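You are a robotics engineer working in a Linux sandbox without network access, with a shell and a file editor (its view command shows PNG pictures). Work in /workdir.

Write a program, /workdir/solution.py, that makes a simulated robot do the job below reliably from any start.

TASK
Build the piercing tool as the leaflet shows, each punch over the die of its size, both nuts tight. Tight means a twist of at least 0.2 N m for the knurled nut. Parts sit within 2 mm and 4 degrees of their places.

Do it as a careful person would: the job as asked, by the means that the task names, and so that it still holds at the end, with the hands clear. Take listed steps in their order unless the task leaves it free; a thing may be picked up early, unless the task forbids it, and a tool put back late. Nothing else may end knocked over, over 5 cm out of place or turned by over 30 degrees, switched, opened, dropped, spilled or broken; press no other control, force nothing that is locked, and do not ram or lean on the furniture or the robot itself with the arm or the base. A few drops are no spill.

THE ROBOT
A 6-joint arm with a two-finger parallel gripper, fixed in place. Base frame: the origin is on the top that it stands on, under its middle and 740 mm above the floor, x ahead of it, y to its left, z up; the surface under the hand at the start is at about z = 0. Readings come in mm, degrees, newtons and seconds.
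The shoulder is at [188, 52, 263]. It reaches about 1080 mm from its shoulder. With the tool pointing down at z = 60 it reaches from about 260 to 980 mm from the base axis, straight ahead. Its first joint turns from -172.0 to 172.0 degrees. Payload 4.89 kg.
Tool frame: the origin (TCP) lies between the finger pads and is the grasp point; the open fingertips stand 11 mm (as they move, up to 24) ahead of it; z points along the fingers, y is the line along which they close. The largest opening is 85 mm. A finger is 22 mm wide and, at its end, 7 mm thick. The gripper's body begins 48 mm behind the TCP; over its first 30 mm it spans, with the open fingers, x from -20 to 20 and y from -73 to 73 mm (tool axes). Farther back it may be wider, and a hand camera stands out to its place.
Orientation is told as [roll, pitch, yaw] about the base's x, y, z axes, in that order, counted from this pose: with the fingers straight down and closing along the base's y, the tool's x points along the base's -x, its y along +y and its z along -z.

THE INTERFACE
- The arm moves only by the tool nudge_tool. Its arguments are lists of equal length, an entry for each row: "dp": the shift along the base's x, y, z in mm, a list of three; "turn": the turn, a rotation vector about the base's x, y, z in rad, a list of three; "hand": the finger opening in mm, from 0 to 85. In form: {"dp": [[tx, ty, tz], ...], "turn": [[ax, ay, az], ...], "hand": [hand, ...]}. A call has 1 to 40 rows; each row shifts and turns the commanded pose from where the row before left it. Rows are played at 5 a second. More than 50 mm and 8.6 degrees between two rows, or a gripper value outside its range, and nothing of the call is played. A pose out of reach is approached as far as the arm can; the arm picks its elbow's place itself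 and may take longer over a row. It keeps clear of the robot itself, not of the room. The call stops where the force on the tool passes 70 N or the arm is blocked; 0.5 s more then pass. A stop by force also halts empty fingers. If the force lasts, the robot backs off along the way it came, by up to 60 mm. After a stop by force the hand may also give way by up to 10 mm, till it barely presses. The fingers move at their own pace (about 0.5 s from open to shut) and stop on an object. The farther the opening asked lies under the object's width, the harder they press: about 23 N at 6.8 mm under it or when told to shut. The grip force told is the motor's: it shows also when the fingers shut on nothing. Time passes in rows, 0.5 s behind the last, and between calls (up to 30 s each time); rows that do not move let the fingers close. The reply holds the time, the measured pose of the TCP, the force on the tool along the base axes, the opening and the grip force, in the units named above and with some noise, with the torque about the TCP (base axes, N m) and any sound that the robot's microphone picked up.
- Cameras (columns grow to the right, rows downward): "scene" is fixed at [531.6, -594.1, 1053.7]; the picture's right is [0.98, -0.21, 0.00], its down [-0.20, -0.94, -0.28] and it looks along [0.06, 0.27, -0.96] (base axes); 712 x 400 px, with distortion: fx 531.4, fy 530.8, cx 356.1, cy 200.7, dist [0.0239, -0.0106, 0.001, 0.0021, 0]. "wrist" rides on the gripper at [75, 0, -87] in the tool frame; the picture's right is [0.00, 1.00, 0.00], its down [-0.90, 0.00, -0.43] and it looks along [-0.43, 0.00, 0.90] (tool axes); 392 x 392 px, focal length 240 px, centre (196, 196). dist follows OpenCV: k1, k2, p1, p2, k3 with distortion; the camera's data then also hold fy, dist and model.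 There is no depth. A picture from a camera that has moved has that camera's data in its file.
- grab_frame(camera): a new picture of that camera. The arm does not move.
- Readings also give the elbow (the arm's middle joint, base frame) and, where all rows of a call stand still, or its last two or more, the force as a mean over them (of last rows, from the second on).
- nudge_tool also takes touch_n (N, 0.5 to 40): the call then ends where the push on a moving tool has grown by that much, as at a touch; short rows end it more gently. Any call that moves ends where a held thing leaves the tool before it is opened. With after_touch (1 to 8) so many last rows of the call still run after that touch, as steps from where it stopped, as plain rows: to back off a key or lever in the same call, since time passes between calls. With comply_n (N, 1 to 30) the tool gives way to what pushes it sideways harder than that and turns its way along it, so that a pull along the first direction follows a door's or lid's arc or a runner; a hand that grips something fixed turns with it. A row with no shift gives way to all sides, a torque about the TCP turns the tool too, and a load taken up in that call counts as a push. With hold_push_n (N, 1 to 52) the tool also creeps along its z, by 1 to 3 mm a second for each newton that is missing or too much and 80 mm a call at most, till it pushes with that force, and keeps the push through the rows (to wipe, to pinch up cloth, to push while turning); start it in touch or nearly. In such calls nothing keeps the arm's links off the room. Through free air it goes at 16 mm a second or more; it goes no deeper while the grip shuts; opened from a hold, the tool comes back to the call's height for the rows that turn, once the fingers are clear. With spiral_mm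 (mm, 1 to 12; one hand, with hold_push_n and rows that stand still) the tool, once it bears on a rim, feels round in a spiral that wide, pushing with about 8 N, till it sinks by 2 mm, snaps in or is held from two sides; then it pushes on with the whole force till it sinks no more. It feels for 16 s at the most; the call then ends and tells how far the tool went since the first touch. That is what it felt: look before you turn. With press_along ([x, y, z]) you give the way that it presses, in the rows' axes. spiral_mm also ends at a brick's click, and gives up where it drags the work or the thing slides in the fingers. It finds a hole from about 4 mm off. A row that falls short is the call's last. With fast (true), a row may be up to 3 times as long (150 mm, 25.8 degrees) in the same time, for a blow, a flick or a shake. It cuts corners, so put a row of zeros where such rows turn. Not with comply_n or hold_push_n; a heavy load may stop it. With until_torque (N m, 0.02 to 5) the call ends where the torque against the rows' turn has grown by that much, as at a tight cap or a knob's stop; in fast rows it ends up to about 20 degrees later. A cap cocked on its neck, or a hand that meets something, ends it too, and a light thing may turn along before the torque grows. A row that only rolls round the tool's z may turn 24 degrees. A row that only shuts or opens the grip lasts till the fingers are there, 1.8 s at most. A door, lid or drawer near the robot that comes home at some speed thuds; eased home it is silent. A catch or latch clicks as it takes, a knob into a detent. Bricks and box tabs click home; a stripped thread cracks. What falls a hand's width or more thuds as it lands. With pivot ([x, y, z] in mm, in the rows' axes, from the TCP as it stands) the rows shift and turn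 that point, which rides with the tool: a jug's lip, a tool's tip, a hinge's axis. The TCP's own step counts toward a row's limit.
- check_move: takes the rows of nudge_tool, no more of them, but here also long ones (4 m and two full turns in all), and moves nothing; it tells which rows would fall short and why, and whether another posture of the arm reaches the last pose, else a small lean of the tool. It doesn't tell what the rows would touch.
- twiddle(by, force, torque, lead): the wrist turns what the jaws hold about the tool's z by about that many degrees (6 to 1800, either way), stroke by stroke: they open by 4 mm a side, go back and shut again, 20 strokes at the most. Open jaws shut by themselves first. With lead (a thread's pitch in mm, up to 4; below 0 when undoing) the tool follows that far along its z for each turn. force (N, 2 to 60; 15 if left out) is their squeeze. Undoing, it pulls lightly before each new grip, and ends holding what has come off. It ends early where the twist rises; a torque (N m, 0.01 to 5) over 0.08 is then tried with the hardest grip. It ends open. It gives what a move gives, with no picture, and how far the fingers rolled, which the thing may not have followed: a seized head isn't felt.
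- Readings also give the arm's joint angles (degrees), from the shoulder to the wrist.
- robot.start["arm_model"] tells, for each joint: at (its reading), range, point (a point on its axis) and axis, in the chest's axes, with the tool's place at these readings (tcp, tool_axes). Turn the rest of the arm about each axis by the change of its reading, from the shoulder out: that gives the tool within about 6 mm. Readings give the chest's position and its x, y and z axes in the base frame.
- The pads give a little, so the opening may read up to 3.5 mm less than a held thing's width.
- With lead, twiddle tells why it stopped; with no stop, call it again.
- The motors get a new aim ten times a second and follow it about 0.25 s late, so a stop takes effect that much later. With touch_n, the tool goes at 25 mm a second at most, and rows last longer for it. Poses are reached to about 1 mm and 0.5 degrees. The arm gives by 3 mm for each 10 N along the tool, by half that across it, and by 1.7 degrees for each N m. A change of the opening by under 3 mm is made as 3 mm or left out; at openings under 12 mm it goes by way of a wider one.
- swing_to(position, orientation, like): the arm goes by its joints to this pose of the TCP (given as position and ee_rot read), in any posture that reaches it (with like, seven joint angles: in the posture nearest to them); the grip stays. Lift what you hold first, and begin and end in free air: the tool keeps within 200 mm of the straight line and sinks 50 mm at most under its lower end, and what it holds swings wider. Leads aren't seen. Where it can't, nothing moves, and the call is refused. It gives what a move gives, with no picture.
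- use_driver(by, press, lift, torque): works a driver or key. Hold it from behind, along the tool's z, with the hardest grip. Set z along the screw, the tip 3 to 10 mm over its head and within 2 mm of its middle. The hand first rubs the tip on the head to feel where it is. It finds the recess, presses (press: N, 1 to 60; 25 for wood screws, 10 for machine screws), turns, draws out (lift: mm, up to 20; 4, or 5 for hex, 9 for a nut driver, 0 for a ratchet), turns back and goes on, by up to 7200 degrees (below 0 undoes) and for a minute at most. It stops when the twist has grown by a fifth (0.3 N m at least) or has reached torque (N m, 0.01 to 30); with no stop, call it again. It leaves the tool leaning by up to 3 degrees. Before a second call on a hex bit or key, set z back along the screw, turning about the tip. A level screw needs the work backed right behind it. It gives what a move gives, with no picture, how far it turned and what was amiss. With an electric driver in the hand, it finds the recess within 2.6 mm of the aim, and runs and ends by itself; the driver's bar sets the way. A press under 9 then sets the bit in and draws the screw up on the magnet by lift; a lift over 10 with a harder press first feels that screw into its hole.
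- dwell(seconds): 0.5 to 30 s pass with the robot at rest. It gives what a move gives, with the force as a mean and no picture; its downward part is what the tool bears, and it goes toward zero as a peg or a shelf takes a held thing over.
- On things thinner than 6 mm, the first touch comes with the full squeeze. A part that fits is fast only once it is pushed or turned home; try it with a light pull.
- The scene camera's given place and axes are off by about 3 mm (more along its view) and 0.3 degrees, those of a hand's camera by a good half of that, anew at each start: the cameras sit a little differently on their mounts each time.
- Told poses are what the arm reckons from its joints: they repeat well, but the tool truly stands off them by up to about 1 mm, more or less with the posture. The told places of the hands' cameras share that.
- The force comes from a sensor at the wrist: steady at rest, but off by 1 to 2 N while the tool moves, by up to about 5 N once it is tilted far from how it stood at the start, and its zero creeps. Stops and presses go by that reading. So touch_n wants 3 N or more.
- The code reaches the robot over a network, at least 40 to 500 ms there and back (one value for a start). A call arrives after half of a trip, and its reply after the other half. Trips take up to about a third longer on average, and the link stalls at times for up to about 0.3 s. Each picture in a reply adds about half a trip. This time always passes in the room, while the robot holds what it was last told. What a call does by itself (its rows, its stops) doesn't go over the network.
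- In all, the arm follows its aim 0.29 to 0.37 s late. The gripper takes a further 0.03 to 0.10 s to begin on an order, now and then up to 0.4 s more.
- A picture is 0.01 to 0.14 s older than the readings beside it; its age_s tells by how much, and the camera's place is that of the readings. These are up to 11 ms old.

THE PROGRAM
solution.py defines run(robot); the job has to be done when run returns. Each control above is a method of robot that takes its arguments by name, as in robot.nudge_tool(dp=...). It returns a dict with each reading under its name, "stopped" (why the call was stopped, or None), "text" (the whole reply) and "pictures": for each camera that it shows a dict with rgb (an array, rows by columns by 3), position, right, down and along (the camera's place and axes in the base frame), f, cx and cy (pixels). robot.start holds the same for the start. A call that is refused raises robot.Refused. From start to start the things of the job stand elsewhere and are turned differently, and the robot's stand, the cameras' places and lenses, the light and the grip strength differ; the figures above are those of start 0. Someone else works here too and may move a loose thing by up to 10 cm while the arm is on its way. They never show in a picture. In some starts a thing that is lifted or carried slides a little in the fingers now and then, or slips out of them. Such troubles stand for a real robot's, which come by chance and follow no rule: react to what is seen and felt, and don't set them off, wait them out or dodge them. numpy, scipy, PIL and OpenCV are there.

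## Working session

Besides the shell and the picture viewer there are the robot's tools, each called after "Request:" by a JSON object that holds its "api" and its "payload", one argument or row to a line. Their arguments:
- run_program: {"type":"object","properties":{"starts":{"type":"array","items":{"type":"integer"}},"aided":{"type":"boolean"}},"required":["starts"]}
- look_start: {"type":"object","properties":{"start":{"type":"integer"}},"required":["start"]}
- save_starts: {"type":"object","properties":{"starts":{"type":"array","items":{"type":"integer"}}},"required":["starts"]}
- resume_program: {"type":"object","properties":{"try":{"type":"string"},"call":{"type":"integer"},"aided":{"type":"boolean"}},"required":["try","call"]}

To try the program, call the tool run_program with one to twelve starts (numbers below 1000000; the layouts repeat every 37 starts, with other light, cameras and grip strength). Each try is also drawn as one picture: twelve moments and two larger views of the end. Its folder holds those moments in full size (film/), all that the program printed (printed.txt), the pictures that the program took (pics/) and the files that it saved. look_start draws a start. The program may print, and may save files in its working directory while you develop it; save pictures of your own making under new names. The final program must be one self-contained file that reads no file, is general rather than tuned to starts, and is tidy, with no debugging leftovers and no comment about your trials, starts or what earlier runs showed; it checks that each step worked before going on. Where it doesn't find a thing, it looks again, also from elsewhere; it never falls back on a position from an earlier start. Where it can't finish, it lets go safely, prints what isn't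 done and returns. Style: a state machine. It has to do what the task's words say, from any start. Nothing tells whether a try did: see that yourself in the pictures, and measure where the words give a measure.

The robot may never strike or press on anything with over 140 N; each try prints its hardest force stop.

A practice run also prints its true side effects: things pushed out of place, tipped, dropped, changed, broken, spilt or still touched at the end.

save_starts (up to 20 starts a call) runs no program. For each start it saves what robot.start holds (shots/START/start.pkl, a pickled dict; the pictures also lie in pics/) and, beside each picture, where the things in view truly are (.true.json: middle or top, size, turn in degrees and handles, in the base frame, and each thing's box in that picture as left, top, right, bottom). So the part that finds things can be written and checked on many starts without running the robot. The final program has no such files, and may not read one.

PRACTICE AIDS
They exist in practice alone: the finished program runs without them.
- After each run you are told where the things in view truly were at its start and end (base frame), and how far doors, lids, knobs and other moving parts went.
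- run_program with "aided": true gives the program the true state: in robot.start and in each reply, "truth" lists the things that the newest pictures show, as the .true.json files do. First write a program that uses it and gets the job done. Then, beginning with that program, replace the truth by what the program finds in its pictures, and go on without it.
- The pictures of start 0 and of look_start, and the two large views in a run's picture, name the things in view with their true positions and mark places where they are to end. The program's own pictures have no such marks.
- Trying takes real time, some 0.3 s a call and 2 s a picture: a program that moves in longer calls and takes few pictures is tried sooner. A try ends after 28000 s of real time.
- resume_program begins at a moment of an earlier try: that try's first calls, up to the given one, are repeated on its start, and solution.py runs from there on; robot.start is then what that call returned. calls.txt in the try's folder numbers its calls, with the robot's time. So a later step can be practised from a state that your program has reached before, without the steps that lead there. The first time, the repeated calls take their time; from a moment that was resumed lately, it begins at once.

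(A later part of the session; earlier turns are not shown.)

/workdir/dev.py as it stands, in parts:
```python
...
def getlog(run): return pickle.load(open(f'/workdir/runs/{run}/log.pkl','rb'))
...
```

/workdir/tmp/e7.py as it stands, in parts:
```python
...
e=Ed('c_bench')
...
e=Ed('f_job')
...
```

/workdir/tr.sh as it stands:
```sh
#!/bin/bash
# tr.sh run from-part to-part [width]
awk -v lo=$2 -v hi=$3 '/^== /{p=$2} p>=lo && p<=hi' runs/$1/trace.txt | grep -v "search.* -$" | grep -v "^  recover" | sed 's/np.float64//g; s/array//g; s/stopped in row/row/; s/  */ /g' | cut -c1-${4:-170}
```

Request:
{"api": "run_program", "payload": {
  "starts": [125,126,127,128,129,131,135,137,139,143,146,147],
  "aided": true
}}

```text
start 125: the program ran to its end; ended at 615 s after 415 calls; force stops 0; side effects: none; picture: runs/042_start125/film.png
truly, at the start (base frame, mm): guide pillar middle [750.0, -190.0, 48.0], turned 0.0 degrees; guide pillar middle [795.0, -190.0, 48.0], turned 0.0 degrees; small die bush middle [953.0, -331.0, 9.0], turned -116.0 degrees; medium die bush middle [820.0, -120.0, 9.0], turned 5.0 degrees; large die bush middle [506.0, -359.0, 9.0], turned 68.0 degrees; die plate middle [270.0, -223.0, 15.0], turned -2.0 degrees; stripper plate middle [273.0, -399.0, 15.0], turned -2.0 degrees; die spring middle [927.0, -375.0, 15.0], turned -2.0 degrees; die spring middle [546.0, -192.0, 15.0], turned -35.0 degrees; punch plate middle [471.0, -121.0, 19.0], turned 3.0 degrees; small punch middle [885.0, -190.0, 31.0], turned 0.0 degrees; medium punch middle [686.0, -217.0, 27.0], turned 93.0 degrees; large punch middle [928.0, -96.0, 27.0], turned 142.0 degrees; backing plate middle [270.0, -322.0, 15.0], turned 0.0 degrees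; knurled nut middle [1027.0, -307.0, 9.0], turned -107.0 degrees; knurled nut middle [716.0, -290.0, 9.0], turned -1.0 degrees
truly, at the end (base frame, mm): guide pillar middle [621.0, -280.0, 48.0], turned -14.0 degrees; guide pillar middle [477.0, -280.0, 48.0], turned -31.0 degrees; die plate middle [550.0, -280.0, 27.0], turned 0.0 degrees; stripper plate middle [550.0, -280.0, 36.0], turned 0.0 degrees; punch plate middle [548.0, -280.0, 90.0], turned 0.0 degrees; backing plate middle [549.0, -280.0, 94.0], turned 0.0 degrees; knurled nut middle [594.0, -280.0, 114.0], turned -128.0 degrees; knurled nut middle [502.0, -280.0, 114.0], turned -16.0 degrees; tool bolster middle [550.0, -280.0, 11.0], turned 0.0 degrees; piercing tool leaflet middle [507.0, 61.0, 133.0], turned 2.0 degrees
aim: the held thing left the tool (test)
aim: the held thing left the tool (test)
aim: the held thing left the tool (test)
aim: the held thing left the tool (test)
aim: the held thing left the tool (test)
The piercing tool is built and both nuts are tight.

start 126: the program ran to its end; ended at 861 s after 563 calls; force stops 0; side effects: none; picture: runs/042_start126/film.png
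truly, at the start (base frame, mm): guide pillar middle [750.0, -240.0, 48.0], turned 0.0 degrees; guide pillar middle [795.0, -240.0, 48.0], turned 0.0 degrees; small die bush middle [702.0, -149.0, 9.0], turned -66.0 degrees; medium die bush middle [738.0, -461.0, 9.0], turned 87.0 degrees; large die bush middle [629.0, -136.0, 9.0], turned 161.0 degrees; die plate middle [269.0, -292.0, 15.0], turned -4.0 degrees; stripper plate middle [270.0, -446.0, 15.0], turned 0.0 degrees; die spring middle [776.0, -319.0, 15.0], turned 21.0 degrees; die spring middle [869.0, -172.0, 15.0], turned 68.0 degrees; punch plate middle [270.0, -224.0, 29.0], turned 0.0 degrees; small punch middle [885.0, -240.0, 31.0], turned 0.0 degrees; medium punch middle [811.0, -456.0, 27.0], turned 35.0 degrees; large punch middle [950.0, -315.0, 27.0], turned 118.0 degrees; backing plate middle [270.0, -372.0, 15.0], turned 0.0 degrees; knurled nut middle [1029.0, -387.0, 9.0], turned 176.0 degrees; knurled nut middle [596.0, -502.0, 9.0], turned -1.0 degrees
truly, at the end (base frame, mm): guide pillar middle [621.0, -330.0, 48.0], turned -15.0 degrees; guide pillar middle [477.0, -330.0, 48.0], turned -32.0 degrees; die plate middle [550.0, -330.0, 27.0], turned 0.0 degrees; stripper plate middle [550.0, -330.0, 36.0], turned 0.0 degrees; punch plate middle [548.0, -330.0, 90.0], turned 0.0 degrees; backing plate middle [549.0, -330.0, 94.0], turned 0.0 degrees; knurled nut middle [594.0, -330.0, 114.0], turned 161.0 degrees; knurled nut middle [502.0, -330.0, 114.0], turned -1.0 degrees; tool bolster middle [550.0, -330.0, 11.0], turned 0.0 degrees; piercing tool leaflet middle [635.0, 6.0, 133.0], turned -5.0 degrees
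aim: the held thing left the tool (test)
pick: the fingers missed the small die bush
sight: the small die bush is not as it was
aim: the held thing left the tool (test)
aim: the held thing left the tool (test)
sight: the die plate is not as it was
aim: the held thing left the tool (test)
aim: the held thing left the tool (test)
aim: the held thing left the tool (test)
aim: the held thing left the tool (test)
approach: the large punch is out of reach
The piercing tool is built and both nuts are tight.

start 127: the program ran to its end; ended at 1132 s after 695 calls; force stops 0; side effects: punch large on the floor; picture: runs/042_start127/film.png
truly, at the start (base frame, mm): guide pillar middle [750.0, -240.0, 48.0], turned 0.0 degrees; guide pillar middle [795.0, -240.0, 48.0], turned 0.0 degrees; small die bush middle [871.0, -315.0, 9.0], turned -97.0 degrees; medium die bush middle [1062.0, -221.0, 9.0], turned 2.0 degrees; large die bush middle [990.0, -143.0, 9.0], turned -22.0 degrees; die plate middle [268.0, -313.0, 15.0], turned 0.0 degrees; stripper plate middle [270.0, -446.0, 15.0], turned 0.0 degrees; die spring middle [577.0, -250.0, 15.0], turned 103.0 degrees; die spring middle [879.0, -431.0, 15.0], turned 29.0 degrees; punch plate middle [270.0, -224.0, 29.0], turned 0.0 degrees; small punch middle [885.0, -240.0, 31.0], turned 0.0 degrees; medium punch middle [721.0, -417.0, 27.0], turned 132.0 degrees; large punch middle [683.0, -468.0, 27.0], turned -100.0 degrees; backing plate middle [270.0, -372.0, 15.0], turned 0.0 degrees; knurled nut middle [861.0, -166.0, 9.0], turned -40.0 degrees; knurled nut middle [925.0, -303.0, 9.0], turned 89.0 degrees
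truly, at the end (base frame, mm): guide pillar middle [478.0, -330.0, 48.0], turned -31.0 degrees; guide pillar middle [622.0, -330.0, 48.0], turned -119.0 degrees; die plate middle [550.0, -330.0, 27.0], turned 0.0 degrees; stripper plate middle [550.0, -330.0, 36.0], turned 0.0 degrees; punch plate middle [550.0, -330.0, 90.0], turned 0.0 degrees; large punch middle [621.0, -567.0, -732.0], turned 176.0 degrees; backing plate middle [551.0, -330.0, 94.0], turned 0.0 degrees; knurled nut middle [504.0, -330.0, 114.0], turned -72.0 degrees; knurled nut middle [596.0, -330.0, 114.0], turned 72.0 degrees; tool bolster middle [550.0, -330.0, 11.0], turned 0.0 degrees; piercing tool leaflet middle [549.0, -13.0, 133.0], turned -4.0 degrees
aim: the held thing left the tool (test)
sight: the guide pillar is not as it was
aim: the held thing left the tool (test)
sight: the medium die bush is not as it was
aim: the held thing left the tool (test)
sight: the die plate is not as it was
aim: the held thing left the tool (test)
approach: the medium punch is out of reach
approach: the medium punch is out of reach
sight: the medium punch is not as it was
sight: the medium punch is not as it was
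search: the medium punch is not to be seen
aim: the held thing left the tool (test)
check: the large punch is not in its seat
sight: the large punch is not as it was
sight: the large punch is not as it was
search: the large punch is not to be seen
approach: the large punch is out of reach
approach: the large punch is out of reach
SKIP large punch
pick: stopped in row 1: the held thing left the tool; the commanded pose is now the measured one
The piercing tool is built and both nuts are tight.

start 128: the simulator could not run this start; take another

start 129: the program ran to its end; ended at 840 s after 495 calls; force stops 0; side effects: none; picture: runs/042_start129/film.png
truly, at the start (base frame, mm): guide pillar middle [650.0, -240.0, 48.0], turned 0.0 degrees; guide pillar middle [695.0, -240.0, 48.0], turned 0.0 degrees; small die bush middle [509.0, -484.0, 9.0], turned -122.0 degrees; medium die bush middle [787.0, -303.0, 9.0], turned 59.0 degrees; large die bush middle [702.0, -166.0, 9.0], turned -118.0 degrees; die plate middle [172.0, -285.0, 15.0], turned -2.0 degrees; stripper plate middle [170.0, -446.0, 15.0], turned 0.0 degrees; die spring middle [599.0, -309.0, 15.0], turned -153.0 degrees; die spring middle [824.0, -432.0, 15.0], turned -151.0 degrees; punch plate middle [436.0, -206.0, 19.0], turned 153.0 degrees; small punch middle [785.0, -240.0, 31.0], turned 0.0 degrees; medium punch middle [776.0, -474.0, 27.0], turned 107.0 degrees; large punch middle [611.0, -169.0, 27.0], turned -69.0 degrees; backing plate middle [170.0, -372.0, 15.0], turned 0.0 degrees; knurled nut middle [573.0, -490.0, 9.0], turned 117.0 degrees; knurled nut middle [592.0, -256.0, 9.0], turned -151.0 degrees
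truly, at the end (base frame, mm): guide pillar middle [378.0, -330.0, 48.0], turned -131.0 degrees; guide pillar middle [522.0, -330.0, 48.0], turned -63.0 degrees; die plate middle [450.0, -330.0, 27.0], turned 0.0 degrees; stripper plate middle [450.0, -330.0, 36.0], turned 0.0 degrees; die spring middle [523.0, -330.0, 56.0], turned -146.0 degrees; die spring middle [378.0, -330.0, 56.0], turned 164.0 degrees; punch plate middle [450.0, -330.0, 90.0], turned 0.0 degrees; backing plate middle [450.0, -330.0, 94.0], turned 0.0 degrees; knurled nut middle [404.0, -329.0, 114.0], turned 116.0 degrees; knurled nut middle [496.0, -330.0, 114.0], turned -166.0 degrees; tool bolster middle [450.0, -330.0, 11.0], turned 0.0 degrees; piercing tool leaflet middle [543.0, -28.0, 133.0], turned 0.0 degrees
aim: the held thing left the tool (test)
aim: the held thing left the tool (test)
approach: the guide pillar is out of reach
aim: the held thing left the tool (test)
check: the large die bush is not in its seat
aim: the held thing left the tool (test)
aim: the held thing left the tool (test)
aim: the held thing left the tool (test)
The piercing tool is built and both nuts are tight.

start 131: the program ran to its end; ended at 621 s after 417 calls; force stops 0; side effects: none; picture: runs/042_start131/film.png
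truly, at the start (base frame, mm): guide pillar middle [750.0, -240.0, 48.0], turned 0.0 degrees; guide pillar middle [795.0, -240.0, 48.0], turned 0.0 degrees; small die bush middle [586.0, -230.0, 9.0], turned 179.0 degrees; medium die bush middle [717.0, -406.0, 9.0], turned 45.0 degrees; large die bush middle [728.0, -325.0, 9.0], turned -178.0 degrees; die plate middle [270.0, -298.0, 15.0], turned 0.0 degrees; stripper plate middle [269.0, -443.0, 15.0], turned 1.0 degrees; die spring middle [929.0, -387.0, 15.0], turned -40.0 degrees; die spring middle [533.0, -207.0, 15.0], turned -65.0 degrees; punch plate middle [402.0, -234.0, 25.0], turned -179.0 degrees; small punch middle [885.0, -240.0, 31.0], turned 0.0 degrees; medium punch middle [733.0, -478.0, 27.0], turned 31.0 degrees; large punch middle [857.0, -501.0, 27.0], turned 8.0 degrees; backing plate middle [270.0, -372.0, 15.0], turned 0.0 degrees; knurled nut middle [669.0, -426.0, 9.0], turned -171.0 degrees; knurled nut middle [950.0, -71.0, 9.0], turned 167.0 degrees
truly, at the end (base frame, mm): guide pillar middle [478.0, -330.0, 48.0], turned -30.0 degrees; guide pillar middle [622.0, -330.0, 48.0], turned -15.0 degrees; die plate middle [550.0, -330.0, 27.0], turned 0.0 degrees; stripper plate middle [550.0, -330.0, 36.0], turned 0.0 degrees; punch plate middle [550.0, -330.0, 90.0], turned 0.0 degrees; backing plate middle [550.0, -330.0, 94.0], turned 0.0 degrees; knurled nut middle [504.0, -330.0, 114.0], turned -169.0 degrees; knurled nut middle [596.0, -330.0, 114.0], turned -148.0 degrees; tool bolster middle [550.0, -330.0, 11.0], turned 0.0 degrees; piercing tool leaflet middle [530.0, -45.0, 133.0], turned 6.0 degrees
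aim: the held thing left the tool (test)
aim: the held thing left the tool (test)
aim: the held thing left the tool (test)
The piercing tool is built and both nuts are tight.

start 135: the program ran to its end; ended at 730 s after 501 calls; force stops 0; side effects: none; picture: runs/042_start135/film.png
truly, at the start (base frame, mm): guide pillar middle [750.0, -140.0, 48.0], turned 0.0 degrees; guide pillar middle [795.0, -140.0, 48.0], turned 0.0 degrees; small die bush middle [798.0, -417.0, 9.0], turned -45.0 degrees; medium die bush middle [1056.0, -238.0, 9.0], turned -50.0 degrees; large die bush middle [656.0, -60.0, 9.0], turned -14.0 degrees; die plate middle [270.0, -227.0, 15.0], turned -2.0 degrees; stripper plate middle [270.0, -346.0, 15.0], turned 0.0 degrees; die spring middle [567.0, -386.0, 15.0], turned 7.0 degrees; die spring middle [963.0, -281.0, 15.0], turned 15.0 degrees; punch plate middle [385.0, -99.0, 25.0], turned -157.0 degrees; small punch middle [885.0, -140.0, 31.0], turned 0.0 degrees; medium punch middle [724.0, -224.0, 27.0], turned -4.0 degrees; large punch middle [617.0, -64.0, 27.0], turned -75.0 degrees; backing plate middle [449.0, -360.0, 5.0], turned 143.0 degrees; knurled nut middle [645.0, -363.0, 9.0], turned 63.0 degrees; knurled nut middle [779.0, -339.0, 9.0], turned 83.0 degrees
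truly, at the end (base frame, mm): guide pillar middle [478.0, -230.0, 48.0], turned -30.0 degrees; guide pillar middle [622.0, -230.0, 48.0], turned -4.0 degrees; die plate middle [550.0, -230.0, 27.0], turned 0.0 degrees; stripper plate middle [550.0, -230.0, 36.0], turned 0.0 degrees; die spring middle [622.0, -230.0, 56.0], turned 14.0 degrees; punch plate middle [550.0, -230.0, 90.0], turned 0.0 degrees; small punch middle [677.0, -232.0, 5.0], turned -123.0 degrees; backing plate middle [550.0, -230.0, 94.0], turned 180.0 degrees; knurled nut middle [504.0, -230.0, 114.0], turned 64.0 degrees; knurled nut middle [596.0, -230.0, 114.0], turned 83.0 degrees; tool bolster middle [550.0, -230.0, 11.0], turned 0.0 degrees; piercing tool leaflet middle [482.0, 93.0, 133.0], turned -3.0 degrees
aim: the held thing left the tool (test)
aim: the held thing left the tool (test)
aim: the held thing left the tool (test)
aim: the held thing left the tool (test)
aim: the held thing left the tool (test)
approach: the small punch is out of reach
sight: the small punch is not as it was
drag: there is no clear way for the hand
approach: the small punch is out of reach
sight: the small punch is not as it was
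search: the small punch is not to be seen
SKIP small punch
The piercing tool is built and both nuts are tight.

start 137: the program ran to its end; ended at 744 s after 464 calls; force stops 0; side effects: none; picture: runs/042_start137/film.png
truly, at the start (base frame, mm): guide pillar middle [750.0, -240.0, 48.0], turned 0.0 degrees; guide pillar middle [795.0, -240.0, 48.0], turned 0.0 degrees; small die bush middle [682.0, -375.0, 9.0], turned 35.0 degrees; medium die bush middle [547.0, -480.0, 9.0], turned 8.0 degrees; large die bush middle [673.0, -223.0, 9.0], turned -121.0 degrees; die plate middle [268.0, -283.0, 15.0], turned -1.0 degrees; stripper plate middle [270.0, -446.0, 15.0], turned 0.0 degrees; die spring middle [612.0, -423.0, 15.0], turned 76.0 degrees; die spring middle [870.0, -439.0, 15.0], turned -67.0 degrees; punch plate middle [539.0, -202.0, 19.0], turned 12.0 degrees; small punch middle [885.0, -240.0, 31.0], turned 0.0 degrees; medium punch middle [749.0, -381.0, 27.0], turned -74.0 degrees; large punch middle [563.0, -409.0, 27.0], turned 68.0 degrees; backing plate middle [244.0, -377.0, 12.0], turned -1.0 degrees; knurled nut middle [887.0, -349.0, 9.0], turned -132.0 degrees; knurled nut middle [725.0, -334.0, 9.0], turned 12.0 degrees
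truly, at the end (base frame, mm): guide pillar middle [478.0, -330.0, 48.0], turned -31.0 degrees; guide pillar middle [622.0, -330.0, 48.0], turned -14.0 degrees; die plate middle [550.0, -330.0, 27.0], turned 0.0 degrees; stripper plate middle [550.0, -330.0, 36.0], turned 0.0 degrees; punch plate middle [549.0, -330.0, 90.0], turned 0.0 degrees; backing plate middle [550.0, -330.0, 94.0], turned 0.0 degrees; knurled nut middle [503.0, -330.0, 114.0], turned -146.0 degrees; knurled nut middle [595.0, -330.0, 114.0], turned -30.0 degrees; tool bolster middle [550.0, -330.0, 11.0], turned 0.0 degrees; piercing tool leaflet middle [483.0, -13.0, 133.0], turned 2.0 degrees
aim: the held thing left the tool (test)
check: the medium die bush is not in its seat
sight: the die plate is not as it was
pick: stopped in row 1: the held thing left the tool; the commanded pose is now the measured one
aim: the held thing left the tool (test)
aim: stopped in row 1: the held thing left the tool; the commanded pose is now the measured one
pick: stopped in row 1: the held thing left the tool; the commanded pose is now the measured one
aim: the held thing left the tool (test)
The piercing tool is built and both nuts are tight.

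start 139: the program ran to its end; ended at 580 s after 289 calls; force stops 0; side effects: none; picture: runs/042_start139/film.png
truly, at the start (base frame, mm): guide pillar middle [750.0, -240.0, 48.0], turned 0.0 degrees; guide pillar middle [795.0, -240.0, 48.0], turned 0.0 degrees; small die bush middle [922.0, -375.0, 9.0], turned -150.0 degrees; medium die bush middle [806.0, -376.0, 9.0], turned -154.0 degrees; large die bush middle [926.0, -323.0, 9.0], turned 69.0 degrees; die plate middle [270.0, -298.0, 15.0], turned 0.0 degrees; stripper plate middle [270.0, -446.0, 15.0], turned 0.0 degrees; die spring middle [702.0, -318.0, 15.0], turned 14.0 degrees; die spring middle [862.0, -413.0, 15.0], turned 154.0 degrees; punch plate middle [317.0, -188.0, 28.0], turned 165.0 degrees; small punch middle [885.0, -240.0, 31.0], turned 0.0 degrees; medium punch middle [839.0, -478.0, 27.0], turned -48.0 degrees; large punch middle [638.0, -412.0, 27.0], turned -70.0 degrees; backing plate middle [225.0, -367.0, 15.0], turned -8.0 degrees; knurled nut middle [781.0, -433.0, 9.0], turned 117.0 degrees; knurled nut middle [865.0, -175.0, 9.0], turned 62.0 degrees
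truly, at the end (base frame, mm): guide pillar middle [612.0, -116.0, 8.0], turned -87.0 degrees; guide pillar middle [478.0, -330.0, 48.0], turned -30.0 degrees; small die bush middle [922.0, -375.0, 9.0], turned -150.0 degrees; medium die bush middle [806.0, -376.0, 9.0], turned -154.0 degrees; large die bush middle [926.0, -323.0, 9.0], turned 69.0 degrees; die plate middle [270.0, -298.0, 15.0], turned 0.0 degrees; stripper plate middle [270.0, -446.0, 15.0], turned 0.0 degrees; die spring middle [702.0, -318.0, 15.0], turned 14.0 degrees; die spring middle [862.0, -413.0, 15.0], turned 154.0 degrees; punch plate middle [317.0, -188.0, 28.0], turned 165.0 degrees; small punch middle [885.0, -240.0, 31.0], turned 0.0 degrees; medium punch middle [839.0, -478.0, 27.0], turned -48.0 degrees; large punch middle [638.0, -412.0, 27.0], turned -70.0 degrees; backing plate middle [225.0, -367.0, 15.0], turned -8.0 degrees; knurled nut middle [781.0, -433.0, 9.0], turned 117.0 degrees; knurled nut middle [865.0, -175.0, 9.0], turned 62.0 degrees
aim: the held thing left the tool (test)
sight: the guide pillar is not as it was
approach: the guide pillar is out of reach
approach: the guide pillar is out of reach
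approach: the guide pillar is out of reach
approach: the guide pillar is out of reach
drag: there is no clear way for the hand
approach: the guide pillar is out of reach
approach: the guide pillar is out of reach
approach: the guide pillar is out of reach
approach: the guide pillar is out of reach
approach: the guide pillar is out of reach
approach: the guide pillar is out of reach
approach: the guide pillar is out of reach
approach: the guide pillar is out of reach
drag: stopped in row 1: the force on the tool changed by as much as was asked; the commanded pose now lies on the row's line, as far along as the tool got
approach: the guide pillar is out of reach
approach: the guide pillar is out of reach
drag: stopped in row 2: the force on the tool changed by as much as was asked; the commanded pose now lies on the row's line, as far along as the tool got
approach: the guide pillar is out of reach
Not done: guide pillar, small die bush, medium die bush, large die bush, die plate, stripper plate, die spring, die spring, punch plate, small punch, medium punch, large punch, backing plate, knurled nut, knurled nut, tightening the nuts

start 143: the program ran to its end; ended at 924 s after 644 calls; force stops 0; side effects: die small on the floor; picture: runs/042_start143/film.png
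truly, at the start (base frame, mm): guide pillar middle [240.0, -350.0, 48.0], turned 90.0 degrees; guide pillar middle [240.0, -305.0, 48.0], turned 90.0 degrees; small die bush middle [514.0, -308.0, 9.0], turned 57.0 degrees; medium die bush middle [244.0, -657.0, 9.0], turned 112.0 degrees; large die bush middle [460.0, -294.0, 9.0], turned -131.0 degrees; die plate middle [298.0, -830.0, 15.0], turned 90.0 degrees; stripper plate middle [446.0, -830.0, 15.0], turned 90.0 degrees; die spring middle [481.0, -364.0, 15.0], turned 127.0 degrees; die spring middle [167.0, -132.0, 15.0], turned -75.0 degrees; punch plate middle [224.0, -830.0, 29.0], turned 90.0 degrees; small punch middle [240.0, -215.0, 31.0], turned 90.0 degrees; medium punch middle [307.0, -407.0, 27.0], turned 158.0 degrees; large punch middle [246.0, -507.0, 27.0], turned -62.0 degrees; backing plate middle [466.0, -669.0, 5.0], turned -21.0 degrees; knurled nut middle [406.0, -249.0, 9.0], turned -4.0 degrees; knurled nut middle [360.0, -51.0, 9.0], turned -145.0 degrees
truly, at the end (base frame, mm): guide pillar middle [330.0, -622.0, 48.0], turned 90.0 degrees; guide pillar middle [330.0, -478.0, 48.0], turned 91.0 degrees; die plate middle [330.0, -550.0, 27.0], turned 90.0 degrees; stripper plate middle [330.0, -550.0, 36.0], turned 90.0 degrees; die spring middle [330.0, -621.0, 56.0], turned 97.0 degrees; punch plate middle [330.0, -549.0, 90.0], turned 90.0 degrees; backing plate middle [330.0, -550.0, 94.0], turned -90.0 degrees; knurled nut middle [330.0, -595.0, 114.0], turned -34.0 degrees; knurled nut middle [330.0, -503.0, 114.0], turned 170.0 degrees; tool bolster middle [330.0, -550.0, 11.0], turned 90.0 degrees; piercing tool leaflet middle [43.0, -447.0, 133.0], turned 91.0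 degrees
aim: the held thing left the tool (test)
sight: the small die bush is not as it was
sight: the small die bush is not as it was
approach: the small die bush is out of reach
sight: the small die bush is not as it was
search: the small die bush is not to be seen
approach: the small die bush is out of reach
SKIP small die bush
aim: the held thing left the tool (test)
check: the medium die bush is not in its seat
insert: the stripper plate does not go home
aim: the held thing left the tool (test)
aim: the held thing left the tool (test)
approach: the small punch is out of reach
sight: the small punch is not as it was
aim: the held thing left the tool (test)
check: the large punch is not in its seat
The piercing tool is built and both nuts are tight.

start 146: the program ran to its end; ended at 1165 s after 615 calls; force stops 0; side effects: none; picture: runs/042_start146/film.png
truly, at the start (base frame, mm): guide pillar middle [240.0, -350.0, 48.0], turned 90.0 degrees; guide pillar middle [240.0, -305.0, 48.0], turned 90.0 degrees; small die bush middle [169.0, -388.0, 9.0], turned -155.0 degrees; medium die bush middle [187.0, -290.0, 9.0], turned 58.0 degrees; large die bush middle [283.0, -114.0, 9.0], turned -47.0 degrees; die plate middle [298.0, -830.0, 15.0], turned 90.0 degrees; stripper plate middle [446.0, -830.0, 15.0], turned 90.0 degrees; die spring middle [357.0, -341.0, 15.0], turned -87.0 degrees; die spring middle [293.0, -364.0, 15.0], turned 21.0 degrees; punch plate middle [150.0, -884.0, 25.0], turned -36.0 degrees; small punch middle [240.0, -215.0, 31.0], turned 90.0 degrees; medium punch middle [476.0, -143.0, 27.0], turned 128.0 degrees; large punch middle [364.0, -276.0, 27.0], turned -48.0 degrees; backing plate middle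 [461.0, -615.0, 5.0], turned -87.0 degrees; knurled nut middle [421.0, -516.0, 9.0], turned -101.0 degrees; knurled nut middle [193.0, -433.0, 9.0], turned 121.0 degrees
truly, at the end (base frame, mm): guide pillar middle [330.0, -622.0, 48.0], turned 90.0 degrees; guide pillar middle [330.0, -478.0, 48.0], turned 90.0 degrees; die plate middle [330.0, -550.0, 27.0], turned 90.0 degrees; stripper plate middle [330.0, -550.0, 36.0], turned 90.0 degrees; punch plate middle [329.0, -550.0, 90.0], turned 90.0 degrees; medium punch middle [389.0, -493.0, 6.0], turned 11.0 degrees; backing plate middle [330.0, -551.0, 94.0], turned -90.0 degrees; knurled nut middle [330.0, -504.0, 114.0], turned -111.0 degrees; knurled nut middle [329.0, -596.0, 114.0], turned 132.0 degrees; tool bolster middle [330.0, -550.0, 11.0], turned 90.0 degrees; piercing tool leaflet middle [43.0, -478.0, 133.0], turned 92.0 degrees
aim: the held thing left the tool (test)
aim: the held thing left the tool (test)
aim: the held thing left the tool (test)
aim: the held thing left the tool (test)
sight: the punch plate is not as it was
aim: the held thing left the tool (test)
approach: the medium punch is out of reach
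search: the medium punch is not to be seen
search: the medium punch is not to be seen
SKIP medium punch
aim: the held thing left the tool (test)
aim: the held thing left the tool (test)
The piercing tool is built and both nuts are tight.

start 147: the program ran to its end; ended at 807 s after 517 calls; force stops 0; side effects: none; picture: runs/042_start147/film.png
truly, at the start (base frame, mm): guide pillar middle [148.0, 346.0, 48.0], turned -135.0 degrees; guide pillar middle [117.0, 315.0, 48.0], turned -135.0 degrees; small die bush middle [152.0, 399.0, 9.0], turned 118.0 degrees; medium die bush middle [301.0, 397.0, 9.0], turned -100.0 degrees; large die bush middle [-60.0, 316.0, 9.0], turned 157.0 degrees; die plate middle [432.0, 741.0, 15.0], turned -135.0 degrees; stripper plate middle [342.0, 832.0, 15.0], turned -135.0 degrees; die spring middle [-121.0, 380.0, 15.0], turned 141.0 degrees; die spring middle [-16.0, 422.0, 15.0], turned 73.0 degrees; punch plate middle [562.0, 657.0, 26.0], turned 130.0 degrees; small punch middle [53.0, 251.0, 31.0], turned -135.0 degrees; medium punch middle [-79.0, 245.0, 27.0], turned -88.0 degrees; large punch middle [15.0, 522.0, 27.0], turned -136.0 degrees; backing plate middle [265.0, 859.0, 5.0], turned -138.0 degrees; knurled nut middle [174.0, 269.0, 9.0], turned 166.0 degrees; knurled nut middle [139.0, 633.0, 9.0], turned 71.0 degrees
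truly, at the end (base frame, mm): guide pillar middle [277.0, 603.0, 48.0], turned -135.0 degrees; guide pillar middle [175.0, 501.0, 48.0], turned -135.0 degrees; die plate middle [226.0, 552.0, 27.0], turned -135.0 degrees; stripper plate middle [226.0, 552.0, 36.0], turned -135.0 degrees; punch plate middle [226.0, 552.0, 90.0], turned -135.0 degrees; backing plate middle [226.0, 552.0, 94.0], turned -135.0 degrees; knurled nut middle [194.0, 519.0, 114.0], turned -179.0 degrees; knurled nut middle [259.0, 584.0, 114.0], turned 71.0 degrees; tool bolster middle [226.0, 552.0, 11.0], turned -135.0 degrees; piercing tool leaflet middle [417.0, 276.0, 133.0], turned -143.0 degrees
aim: the held thing left the tool (test)
aim: the held thing left the tool (test)
aim: the held thing left the tool (test)
aim: the held thing left the tool (test)
aim: the held thing left the tool (test)
aim: the held thing left the tool (test)
aim: the held thing left the tool (test)
The piercing tool is built and both nuts are tight.
```

```bash
cd /workdir; ./tr.sh 042_start135 11 11 210 | head -40; echo; ./tr.sh 042_start146 12 12 210 | head -30; echo; ./tr.sh 042_start139 2 2 210 | head -50
```

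```text
== 11 small punch #301 t=429.4
 sight #303-304 [ 885.2 -139.6 4. ] 0.58 err [ 0.2 0.4 -0.5] tilt 0.0/0 lean 0 cost 1.7
 DROP small punch row 10/15 at [ 12.2 0.1 172.9]
 !! aim #307-310 t=443.8: the held thing left the tool (test) 
 search #314-317 [(([ 681.2, -231.9, 4.9]), (0.42), 'err [ 4.2 0.1 -0.1] tilt 86.0/86')]
 !! approach #317-317 t=451.0: the small punch is out of reach 
 search #319-322 [(([ 692.8, -245.8, 26.5]), (0.41), 'err [ 15.8 -13.8 21.5] tilt 180.0/86')]
 !! sight #324-325 t=464.6: the small punch is not as it was 
 !! drag #327-327 t=469.3: there is no clear way for the hand 
 search #329-332 [(([ 549.6, -258.3, 35.9]), (0.41), 'err [-127.4 -26.3 30.9] tilt 86.0/86')]
 !! approach #332-332 t=479.3: the small punch is out of reach 
 search #337-340 [(([ 537.7, -263.2, 48.6]), (0.38), 'err [-139.3 -31.2 43.6] tilt 180.0/86')]
 !! sight #342-343 t=500.2: the small punch is not as it was 
 check would fall short: row 29, 30 (row 29: the arm would meet the robot's body; short by 17.0 mm and 13.0 degrees; no clear posture reaches the l
 check would fall short: row 29, 30 (row 29: the arm would meet the robot's body; short by 17.0 mm and 13.0 degrees; no clear posture reaches the l
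 check would fall short: row 29, 30 (row 29: the arm would meet the robot's body; short by 17.0 mm and 13.0 degrees; no clear posture reaches the l
 check would fall short: row 29, 30 (row 29: the arm would meet the robot's body; short by 11.0 mm and 7.0 degrees; no clear posture reaches the la
 check would fall short: row 29, 30 (row 29: the arm would meet the robot's body; short by 11.0 mm and 7.0 degrees; no clear posture reaches the la
 check would fall short: row 29, 30 (row 29: the arm would meet the robot's body; short by 11.0 mm and 7.0 degrees; no clear posture reaches the la
 check would fall short: row 30 (row 30: the arm would meet the robot's body; short by 14.0 mm and 9.0 degrees; no clear posture reaches the last p
 check would fall short: row 30 (row 30: the arm would meet the robot's body; short by 14.0 mm and 9.0 degrees; no clear posture reaches the last p
 check would fall short: row 30 (row 30: the arm would meet the robot's body; short by 14.0 mm and 9.0 degrees; no clear posture reaches the last p
 check would fall short: row 25, 26, 27, 28 (row 25: the arm would meet the robot's body; short by 21.0 mm and 16.0 degrees; no clear posture reach
 check would fall short: row 24, 25 (row 24: the arm would meet the robot's body; short by 15.0 mm and 11.0 degrees; no clear posture reaches the l
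 check would fall short: row 26, 27 (row 26: the arm would meet the robot's body; short by 12.0 mm and 8.0 degrees; no clear posture reaches the la
 check would fall short: row 29, 30 (row 29: the arm would meet the robot's body; short by 14.0 mm and 11.0 degrees; no clear posture reaches the l
 check would fall short: row 29, 30 (row 29: the arm would meet the robot's body; short by 14.0 mm and 11.0 degrees; no clear posture reaches the l
 check would fall short: row 29, 30 (row 29: the arm would meet the robot's body; short by 14.0 mm and 11.0 degrees; no clear posture reaches the l
 check would fall short: row 21, 22 (row 21: the arm would meet the robot's body; short by 21.0 mm and 13.0 degrees; no clear posture reaches the l
 check would fall short: row 21, 22 (row 21: the arm would meet the robot's body; short by 21.0 mm and 13.0 degrees; no clear posture reaches the l
 check would fall short: row 21, 22 (row 21: the arm would meet the robot's body; short by 21.0 mm and 13.0 degrees; no clear posture reaches the l
 !! search #416-419 t=604.9: the small punch is not to be seen [punch 0.00 [ 526.9 -230. 35.8]]
 SKIP small punch

== 12 medium punch #344 t=645.4
 sight #346-347 [ 475.4 -142.6 0. ] 0.58 err [-0.6 0.4 -0.5] tilt 0.0/0 lean 0 cost 1.7
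 #352 nudge [] pos [405.3, -453.6, 186.8] F [0.3, 0.8, 0.4] o 19.6 g 0.0 | ['heard: thud']
 DROP medium punch row 9/15 at [ 96.6 -75.8 143.1]
 !! aim #350-353 t=664.7: the held thing left the tool (test) 
 search #357-360 [(([ 386. , -493.6, 6.4]), (0.37), 'err [1. 0.4 0.4] tilt 86.0/86')]
 !! approach #360-360 t=673.6: the medium punch is out of reach 
 check would fall short: row 19, 20, 21 (row 19: the arm would meet the robot's body; short by 24.0 mm and 4.0 degrees; no clear posture reaches th
 check would fall short: row 19, 20, 21 (row 19: the arm would meet the robot's body; short by 24.0 mm and 4.0 degrees; no clear posture reaches th
 check would fall short: row 19, 20, 21 (row 19: the arm would meet the robot's body; short by 24.0 mm and 4.0 degrees; no clear posture reaches th
 check would fall short: row 19, 20 (row 19: the arm would meet the robot's body; short by 9.0 mm and 1.0 degrees; no clear posture reaches the las
 check would fall short: row 19, 20 (row 19: the arm would meet the robot's body; short by 9.0 mm and 1.0 degrees; no clear posture reaches the las
 check would fall short: row 19, 20 (row 19: the arm would meet the robot's body; short by 9.0 mm and 1.0 degrees; no clear posture reaches the las
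 check would fall short: row 20 (row 20: the arm would meet the robot's body; short by 29.0 mm and 4.0 degrees; no clear posture reaches the last p
 check would fall short: row 20 (row 20: the arm would meet the robot's body; short by 29.0 mm and 4.0 degrees; no clear posture reaches the last p
 check would fall short: row 20 (row 20: the arm would meet the robot's body; short by 29.0 mm and 4.0 degrees; no clear posture reaches the last p
 check would fall short: row 20 (row 20: the arm would meet the robot's body; short by 13.0 mm and 1.0 degrees; no clear posture reaches the last p
 check would fall short: row 20 (row 20: the arm would meet the robot's body; short by 13.0 mm and 1.0 degrees; no clear posture reaches the last p
 check would fall short: row 20 (row 20: the arm would meet the robot's body; short by 13.0 mm and 1.0 degrees; no clear posture reaches the last p
 !! search #419-434 t=804.6: the medium punch is not to be seen [punch 0.00 [ 329.1 -551.2 35.8]]
 check would fall short: row 11 (row 11: the arm would meet the robot's body; short by 10.0 mm and 1.0 degrees; no clear posture reaches the last p
 check would fall short: row 12 (row 12: the arm would meet the robot's body; short by 13.0 mm and 0.0 degrees; no clear posture reaches the last p
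 check would fall short: row 14 (row 14: the arm would meet the robot's body; short by 11.0 mm and 0.0 degrees; no clear posture reaches the last p
 check would fall short: row 19, 20 (row 19: the arm would meet the robot's body; short by 29.0 mm and 1.0 degrees; no clear posture reaches the la
 check would fall short: row 19, 20 (row 19: the arm would meet the robot's body; short by 29.0 mm and 1.0 degrees; no clear posture reaches the la
 check would fall short: row 19, 20 (row 19: the arm would meet the robot's body; short by 29.0 mm and 1.0 degrees; no clear posture reaches the la
 check would fall short: row 19, 20 (row 19: the arm would meet the robot's body; short by 11.0 mm and 0.0 degrees; no clear posture reaches the la
 check would fall short: row 19, 20 (row 19: the arm would meet the robot's body; short by 11.0 mm and 0.0 degrees; no clear posture reaches the la
 check would fall short: row 19, 20 (row 19: the arm would meet the robot's body; short by 11.0 mm and 0.0 degrees; no clear posture reaches the la
 check would fall short: row 19 (row 19: the arm would meet the robot's body; short by 10.0 mm and 0.0 degrees; no clear posture reaches the last p

== 2 guide pillar #100 t=153.3
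 !! sight #102-103 t=156.4: the guide pillar is not as it was 
 search #138-141 [(([715.3, -52. , 8. ]), (0.46), 'err [110.3 64. 0. ] tilt 90.0/90')]
 !! approach #141-141 t=214.7: the guide pillar is out of reach 
 search #143-146 [(([ 604.2, -116.3, 8. ]), (0.65), 'err [-0.8 -0.3 -0. ] tilt 90.0/90'), (([699.3, -50.7, 8. ]), (0.52), 'err [94.3 65.3 0. ] tilt 90.0/90')]
 !! approach #146-146 t=223.4: the guide pillar is out of reach 
 !! approach #148-148 t=230.3: the guide pillar is out of reach 
 search #150-153 [(([ 604.1, -116.8, 8. ]), (0.68), 'err [-0.9 -0.8 -0. ] tilt 90.0/90'), (([667.5, -90.6, 8. ]), (0.58), 'err [62.5 25.4 -0. ] tilt 90.0/90'), (([701.5, -50.9, 8. ]), (0.56), 'err [96.5 65.1 -0
 #156 nudge [6] pos [604.1, -116.9, 46.7] F [0.5, 0.3, 0.3] o 0.0 g 28.4 | 
 #157 nudge [4] pos [604.2, -117.0, 39.2] F [0.5, 0.8, 0.7] o 0.0 g 28.7 | row 10: touch 
 #158 nudge [18] pos [554.2, -121.4, 38.9] F [7.8, -0.6, 17.7] o 0.0 g 33.1 | 
 drag #153-160 
 search #160-163 [(([667.5, -90.6, 8. ]), (0.58), 'err [113.5 28.4 -0. ] tilt 90.0/90'), (([701.5, -50.9, 8. ]), (0.56), 'err [147.5 68.1 -0. ] tilt 90.0/90')]
 !! approach #163-163 t=265.2: the guide pillar is out of reach 
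 !! drag #165-165 t=272.0: there is no clear way for the hand 
 search #167-170 [(([700.4, -50. , 8. ]), (0.55), 'err [146.4 69. 0. ] tilt 90.0/90')]
 !! approach #170-170 t=284.8: the guide pillar is out of reach 
 search #172-175 [(([ 553.5, -119.7, 8. ]), (0.63), 'err [-0.5 -0.7 0. ] tilt 90.0/90'), (([639.8, -92.8, 8. ]), (0.52), 'err [85.8 26.2 -0. ] tilt 90.0/90')]
 !! approach #175-175 t=294.3: the guide pillar is out of reach 
 !! approach #177-177 t=300.8: the guide pillar is out of reach 
 search #179-182 [(([667.9, -90.2, 8. ]), (0.58), 'err [113.9 28.8 -0. ] tilt 90.0/90')]
 #185 nudge [6] pos [669.0, -97.4, 47.0] F [0.5, -0.4, 1.9] o 0.0 g 33.1 | 
 #186 nudge [4] pos [669.0, -97.5, 45.1] F [0.0, 0.2, 0.2] o 0.0 g 32.0 | row 4: touch 
 #187 nudge [18] pos [776.3, -85.7, 23.3] F [-8.5, -1.2, 17.3] o 0.0 g 31.8 | 
 drag #182-189 
 search #198-201 [(([ 553.7, -119.3, 8. ]), (0.71), 'err [-0.3 -0.3 -0. ] tilt 90.0/90')]
 #204 nudge [6] pos [554.3, -120.0, 47.7] F [0.1, 0.6, 0.3] o 0.0 g 31.7 | 
 #205 nudge [4] pos [554.3, -119.8, 39.1] F [0.7, 0.5, 0.6] o 0.0 g 31.5 | row 10: touch 
 #206 nudge [18] pos [583.2, -118.0, 38.8] F [-7.8, -0.3, 19.2] o 0.0 g 33.0 | 
 drag #201-208 
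 search #208-211 [(([ 583., -118., 8.]), (0.61), 'err [ 0. -1. 0.] tilt 90.0/90'), (([723. , -41.8, 8. ]), (0.58), 'err [140. 75.2 0. ] tilt 90.0/90'), (([ 441. , -110.6, 8. ]), (0.54), 'err [-142. 6.4 -0. ] ti
 !! approach #211-211 t=383.0: the guide pillar is out of reach 
 !! approach #213-213 t=390.7: the guide pillar is out of reach 
 !! approach #215-215 t=395.7: the guide pillar is out of reach 
 search #217-220 [(([ 424.1, -112.7, 8. ]), (0.5), 'err [-158.9 4.3 -0. ] tilt 90.0/90')]
 !! approach #220-220 t=403.7: the guide pillar is out of reach 
 search #222-225 [(([ 337.5, -124.6, 8. ]), (0.46), 'err [-245.5 -7.6 -0. ] tilt 90.0/90')]
 !! approach #225-225 t=413.9: the guide pillar is out of reach 
 search #227-230 [(([ 334.7, -124.5, 8. ]), (0.44), 'err [-248.3 -7.5 -0. ] tilt 90.0/90')]
 #233 nudge [6] pos [334.8, -124.4, 61.8] F [-0.4, 0.6, -0.1] o 0.0 g 34.9 | row 1: touch 
 !! drag #230-233 t=435.4: row 1: the force on the tool changed by as much as was asked; the com 
 search #235-239 [(([ 386.4, -114.4, 8. ]), (0.5), 'err [-196.6 2.6 0. ] tilt 90.0/90')]
 !! approach #239-239 t=455.5: the guide pillar is out of reach 
 search #241-244 [(([ 359.7, -117.9, 8. ]), (0.6), 'err [-223.3 -0.9 -0. ] tilt 90.0/90')]
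 !! approach #244-244 t=466.6: the guide pillar is out of reach 
 search #246-249 [(([ 361.2, -117.6, 8. ]), (0.57), 'err [-221.8 -0.6 -0. ] tilt 90.0/90')]
 #252 nudge [6] pos [362.0, -122.2, 51.0] F [0.1, 0.7, 0.0] o 0.0 g 34.4 | row 2: touch 
 !! drag #249-252 t=489.3: row 2: the force on the tool changed by as much as was asked; the com 
 search #254-257 [(([ 334.7, -118.1, 8. ]), (0.55), 'err [-248.3 -1.1 -0. ] tilt 90.0/90')]
 !! approach #257-257 t=500.0: the guide pillar is out of reach 
```

```bash
cd /workdir && ./tr.sh 042_start127 12 13 190 | head -60; echo; ./tr.sh 042_start143 3 3 190 | head -24; cat t_show.py
```

```text
== 12 medium punch #362 t=577.0
 search #362-365 [(([ 538.6, -363.4, 28.3]), (0.38), 'err [-172.4 85.6 22.3] tilt 86.0/86')]
 !! approach #365-365 t=579.2: the medium punch is out of reach 
 search #370-373 [(([ 710.8, -449.2, 6.4]), (0.48), 'err [-0.2 -0.2 0.4] tilt 86.0/86')]
 !! approach #373-373 t=591.4: the medium punch is out of reach 
 search #426-429 [(([ 323.8, -453.8, 6.4]), (0.39), 'err [-387.2 -4.8 0.4] tilt 86.0/86')]
 !! sight #431-432 t=691.2: the medium punch is not as it was 
 search #434-437 [(([ 323.9, -217.9, 6.4]), (0.38), 'err [-387.1 231.1 0.4] tilt 86.0/86')]
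 check would fall short: row 30, 31 (row 30: the arm would meet the robot's body; short by 9.0 mm and 8.0 degrees; no clear posture reaches the las
 check would fall short: row 30, 31 (row 30: the arm would meet the robot's body; short by 9.0 mm and 8.0 degrees; no clear posture reaches the las
 check would fall short: row 30, 31 (row 30: the arm would meet the robot's body; short by 9.0 mm and 8.0 degrees; no clear posture reaches the las
 !! sight #442-443 t=703.6: the medium punch is not as it was 
 !! search #445-448 t=711.6: the medium punch is not to be seen [punch 0.00 [ 549. -329.8 35.7]]
 search #456-459 [(([ 710.9, -449.5, 6.4]), (0.47), 'err [-0.1 -0.5 0.4] tilt 86.0/86')]
 #462 nudge [6] pos [720.7, -451.7, 31.2] F [0.2, -0.2, -0.1] o 66.9 g 0.0 | 
 #463 nudge [4] pos [720.8, -451.6, 25.6] F [0.9, -0.2, 1.1] o 66.9 g 0.2 | 
 #465 nudge [10] pos [721.1, -398.3, 28.1] F [0.7, -2.2, 6.4] o 41.6 g 1.7 | 
 drag #459-468 
 search #471-475 [(([ 710.3, -388.9, 6.4]), (0.36), 'err [0.3 0.1 0.4] tilt 86.0/86')]
 sight #477-478 [ 716.9 -363.6 4.5] 0.42 err [ 0.4 -0.3 0.4] tilt 86.0/86 lean 31 cost 37.8
 #487 nudge [4] pos [607.8, -449.7, 57.1] F [-0.1, -1.1, 1.8] o 14.7 g 29.9 | row 20: touch 
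 stage #481-490 
 sight #492-493 [ 590.5 -459.5 0. ] 0.52 err [ 0.5 -0.5 -0.5] tilt 0.0/0 lean 0 cost 1.7
 aim #496-499 held 0.46 d [-0.2 -0. -0.3] 0.1 err [ 0.7 -0.5 -0.3] tilt 0.1/1 | [plate 0.54 [ 550.9 -329.8 70.8]]
 #502 nudge [7] pos [549.8, -329.8, 104.8] F [1.0, 0.4, 1.1] o 14.7 g 30.0 | row 23: touch 
 insert #499-502 short 0.2
 check #505-506 [punch 0.62 [ 548.8 -329.8 35.7]] [plate 0.74 [ 550.9 -329.7 70.8]] err [-0.3 0.2 -0.8] tilt 0.1/0
== 13 large punch #506 t=829.0
 sight #508-509 [ 683.3 -468.1 -0. ] 0.52 err [ 0.3 -0.1 -0.5] tilt 0.0/0 lean 0 cost 1.6
 #514 nudge [] pos [575.1, -329.9, 216.0] F [0.3, -0.5, -0.1] o 21.6 g 0.0 | ['heard: thud']
 #515 nudge [] pos [575.4, -330.2, 216.0] F [0.5, -0.5, -0.3] o 5.5 g 0.0 | ['heard: thud']
 DROP large punch row 6/10 at [ 24.5 -0.4 173.1]
 !! aim #512-515 t=843.5: the held thing left the tool (test) 
 !! check #519-523 t=851.3: the large punch is not in its seat [punch 0.00 [ 574.6 -330.4 35.7]] [punch 0.00 [ 573.3 -329.5 35.7]]
 search #555-558 [(([ 324. , -212.1, 7.9]), (0.38), 'err [-297. 354.9 739.9] tilt 86.0/86')]
 check would fall short: row 30 (row 30: the arm would meet the robot's body; short by 4.0 mm and 9.0 degrees; another posture of the arm reaches t
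 check would fall short: row 30 (row 30: the arm would meet the robot's body; short by 4.0 mm and 9.0 degrees; another posture of the arm reaches t
 check would fall short: row 30 (row 30: the arm would meet the robot's body; short by 4.0 mm and 9.0 degrees; another posture of the arm reaches t
 check would fall short: row 28, 29, 30, 31 (row 28: the arm would meet the robot's body; short by 3.0 mm and 8.0 degrees; another posture of the a
 check would fall short: row 28, 29, 30, 31 (row 28: the arm would meet the robot's body; short by 3.0 mm and 8.0 degrees; another posture of the a
 check would fall short: row 28, 29, 30, 31 (row 28: the arm would meet the robot's body; short by 3.0 mm and 8.0 degrees; another posture of the a
 !! sight #566-567 t=908.1: the large punch is not as it was 
 !! sight #571-572 t=915.5: the large punch is not as it was 
 !! search #600-604 t=985.3: the large punch is not to be seen [punch 0.00 [ 575. -329.9 35.7]]
 search #624-627 [(([ 323.9, -324.9, 7.9]), (0.41), 'err [-297.1 242.1 739.9] tilt 86.0/86')]
 !! approach #627-627 t=1020.9: the large punch is out of reach 
 search #629-632 [(([ 216.9, -219.3, 7.9]), (0.38), 'err [-404.1 347.7 739.9] tilt 86.0/86')]
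 !! approach #632-632 t=1029.8: the large punch is out of reach 
 SKIP large punch

== 3 small die bush #106 t=125.8
 sight #108-109 [ 513.5 -308.1 0. ] 0.64 err [-0.5 -0.1 -0.5] tilt 0.0/0 lean 0 cost 2.4
 #114 nudge [] pos [481.9, -385.3, 100.9] F [0.2, -0.4, 0.1] o 18.4 g 0.0 | ['heard: thud, thud']
 #115 nudge [] pos [482.0, -385.4, 100.9] F [0.5, -0.1, 0.1] o 2.9 g 0.1 | ['heard: thud']
 DROP small die bush row 2/11 at [ 164.5 -152.2 75.2]
 !! aim #112-115 t=138.9: the held thing left the tool (test) 
 search #131-134 [(([ 370.7, -560.8, 28.8]), (0.42), 'err [ -52.3 -367.8 761.8] tilt 90.0/90')]
 !! sight #136-137 t=166.1: the small die bush is not as it was 
 search #151-154 [(([ 370.6, -583.7, 28.8]), (0.36), 'err [ -52.4 -390.7 761.8] tilt 90.0/90')]
 !! sight #156-157 t=193.6: the small die bush is not as it was 
 search #171-174 [(([ 148.3, -180.5, 7. ]), (0.46), 'err [-274.7 12.5 740. ] tilt 90.0/90')]
 !! approach #174-174 t=220.9: the small die bush is out of reach 
 check would fall short: row 4, 5, 6, 7, 8, 9, 10, 11 (row 4: the arm would meet the robot's body; short by 15.0 mm and 6.0 degrees; no clear postu
 check would fall short: row 4, 5, 6, 7, 8, 9, 10, 11 (row 4: the arm would meet the robot's body; short by 15.0 mm and 6.0 degrees; no clear postu
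 check would fall short: row 4, 5, 6, 7, 8, 9, 10, 11 (row 4: the arm would meet the robot's body; short by 15.0 mm and 6.0 degrees; no clear postu
 check would fall short: row 3, 4, 5, 6, 7, 8, 9 (row 3: the arm would meet the robot's body; short by 9.0 mm and 3.0 degrees; no clear posture rea
 check would fall short: row 3, 4, 5, 6, 7, 8, 9 (row 3: the arm would meet the robot's body; short by 9.0 mm and 3.0 degrees; no clear posture rea
 check would fall short: row 3, 4, 5, 6, 7, 8, 9 (row 3: the arm would meet the robot's body; short by 9.0 mm and 3.0 degrees; no clear posture rea
 check would fall short: row 3, 4, 5, 6, 7 (row 3: the arm would meet the robot's body; short by 15.0 mm and 5.0 degrees; no clear posture reaches 
 check would fall short: row 3, 4, 5, 6, 7 (row 3: the arm would meet the robot's body; short by 15.0 mm and 5.0 degrees; no clear posture reaches 
 check would fall short: row 3, 4, 5, 6, 7 (row 3: the arm would meet the robot's body; short by 15.0 mm and 5.0 degrees; no clear posture reaches 
 check would fall short: row 23, 24, 25, 26, 27, 28, 29, 30 (row 23: the arm would meet the robot's body; short by 4.0 mm and 9.0 degrees; no clear
 check would fall short: row 23, 24, 25, 26, 27, 28, 29, 30 (row 23: the arm would meet the robot's body; short by 4.0 mm and 9.0 degrees; no clear
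 check would fall short: row 23, 24, 25, 26, 27, 28, 29, 30 (row 23: the arm would meet the robot's body; short by 4.0 mm and 9.0 degrees; no clear
# usage: t_show.py run:n[:name] ...  -> crops around the named thing (truth) with the current update() result
from dev import *; import core as C, sys
np.set_printoptions(precision=1,suppress=True,linewidth=200)
ims=[]
for a in sys.argv[1:]:
    run,n,*rest=a.split(':'); e=[e for e in getlog(run) if e['n']==int(n)][0]
    arm,v,b,h=unpack(e)
    if h and e['tag'] in('aim','stage'):
        f=C.in_hand(h,arm.pose,v,False); items=[(f.shape,arm.pose@f.pose,f'{f.score:.2f}')]; c=C.Thing(h.shape,arm.pose@h.pose).middle; r=110
    elif e['tag']=='check':
        s=C.located(C.Thing(b.sought,e['place']),[v],C.SEATED,b.solids()); items=[(s.shape,s.pose,f'{s.score:.2f}')]; c=s.middle; r=110
    else:
        c=thing(e['part']).middle
        if rest:
            T=[t for t in e['truth'] if t['name']==b.sought.name]; c=np.array(T[int(rest[0])]['centre'],float)
        b.update([v],c,60,True); items=[(t.shape,t.pose,f'{t.score:.2f}') for t in b.loose if np.linalg.norm(t.middle-c)<100]; r=110
    print(a,e['tag'],[(i[0].name,C.Thing(*i[:2]).middle,i[1][:3,2].round(2),i[2]) for i in items if i[0] is b.sought],[(t['centre'],t['tilt'],t['yaw']) for t in e['truth'] or [] if t['name']==b.sought.name])
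    ims.append(cv2.resize(crop(draw(v,items,3),3,v.project(c),r),(400,400),interpolation=cv2.INTER_AREA))
sheet(ims,4)
```

```bash
cd /workdir && ./py - <<'E'
from dev import *
for r,lo,hi in (('042_start135',314,333),('042_start146',357,380),('042_start139',140,165),('042_start127',370,385)):
    print(r,[(e['n'],e['tag']) for e in getlog(r) if lo<=e['n']<=hi])
E
./py t_show.py 042_start135:317:0 042_start135:322:0 042_start146:360:0 042_start146:365:0 042_start139:146:0 042_start139:153:0 042_start127:373:0 042_start127:378:0 | cut -c1-330
```

```text
042_start135 [(317, 'search'), (322, 'search'), (325, 'sight'), (332, 'search')]
042_start146 [(360, 'search'), (365, 'search'), (368, 'search'), (371, 'search'), (374, 'search'), (377, 'search'), (380, 'search')]
042_start139 [(141, 'search'), (146, 'search'), (153, 'search'), (163, 'search')]
042_start127 [(370, 'search'), (373, 'search'), (378, 'search'), (381, 'search'), (384, 'search')]
042_start135:317:0 search [('small punch', array([ 681. , -231.9,    4.9]), array([-0.8,  0.6,  0.1]), '0.42')] [([677.0, -232.0, 5.0], 86, -123.0)]
042_start135:322:0 search [('small punch', array([ 692.9, -245.7,   26.5]), array([ 0., -0., -1.]), '0.41')] [([677.0, -232.0, 5.0], 86, -123.0)]
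042_start146:360:0 search [('medium punch', array([ 385.9, -493.6,    6.4]), array([ 0.1, -1. ,  0.1]), '0.37')] [([385.0, -494.0, 6.0], 86, 18.0)]
042_start146:365:0 search [] [([385.0, -494.0, 6.0], 86, 18.0)]
042_start139:146:0 search [('guide pillar', array([ 604.1, -116.3,    8. ]), array([-1. , -0.1, -0. ]), '0.65')] [([605.0, -116.0, 8.0], 90, -87.0), ([478.0, -330.0, 48.0], 0, -30.0)]
042_start139:153:0 search [('guide pillar', array([ 604.1, -116.7,    8. ]), array([-1. , -0.1, -0. ]), '0.68'), ('guide pillar', array([667.4, -90.6,   8. ]), array([ 1. ,  0.1, -0. ]), '0.59'), ('guide pillar', array([ 534.8, -105.2,    8. ]), array([-1. , -0.1, -0. ]), '0.56')] [([605.0, -116.0, 8.0], 90, -87.0), ([478.0, -33
042_start127:373:0 search [('medium punch', array([ 710.9, -449.3,    6.4]), array([-0.3, -1. ,  0.1]), '0.47')] [([711.0, -449.0, 6.0], 86, 160.0)]
042_start127:378:0 search [] [([711.0, -449.0, 6.0], 86, 160.0)]
```

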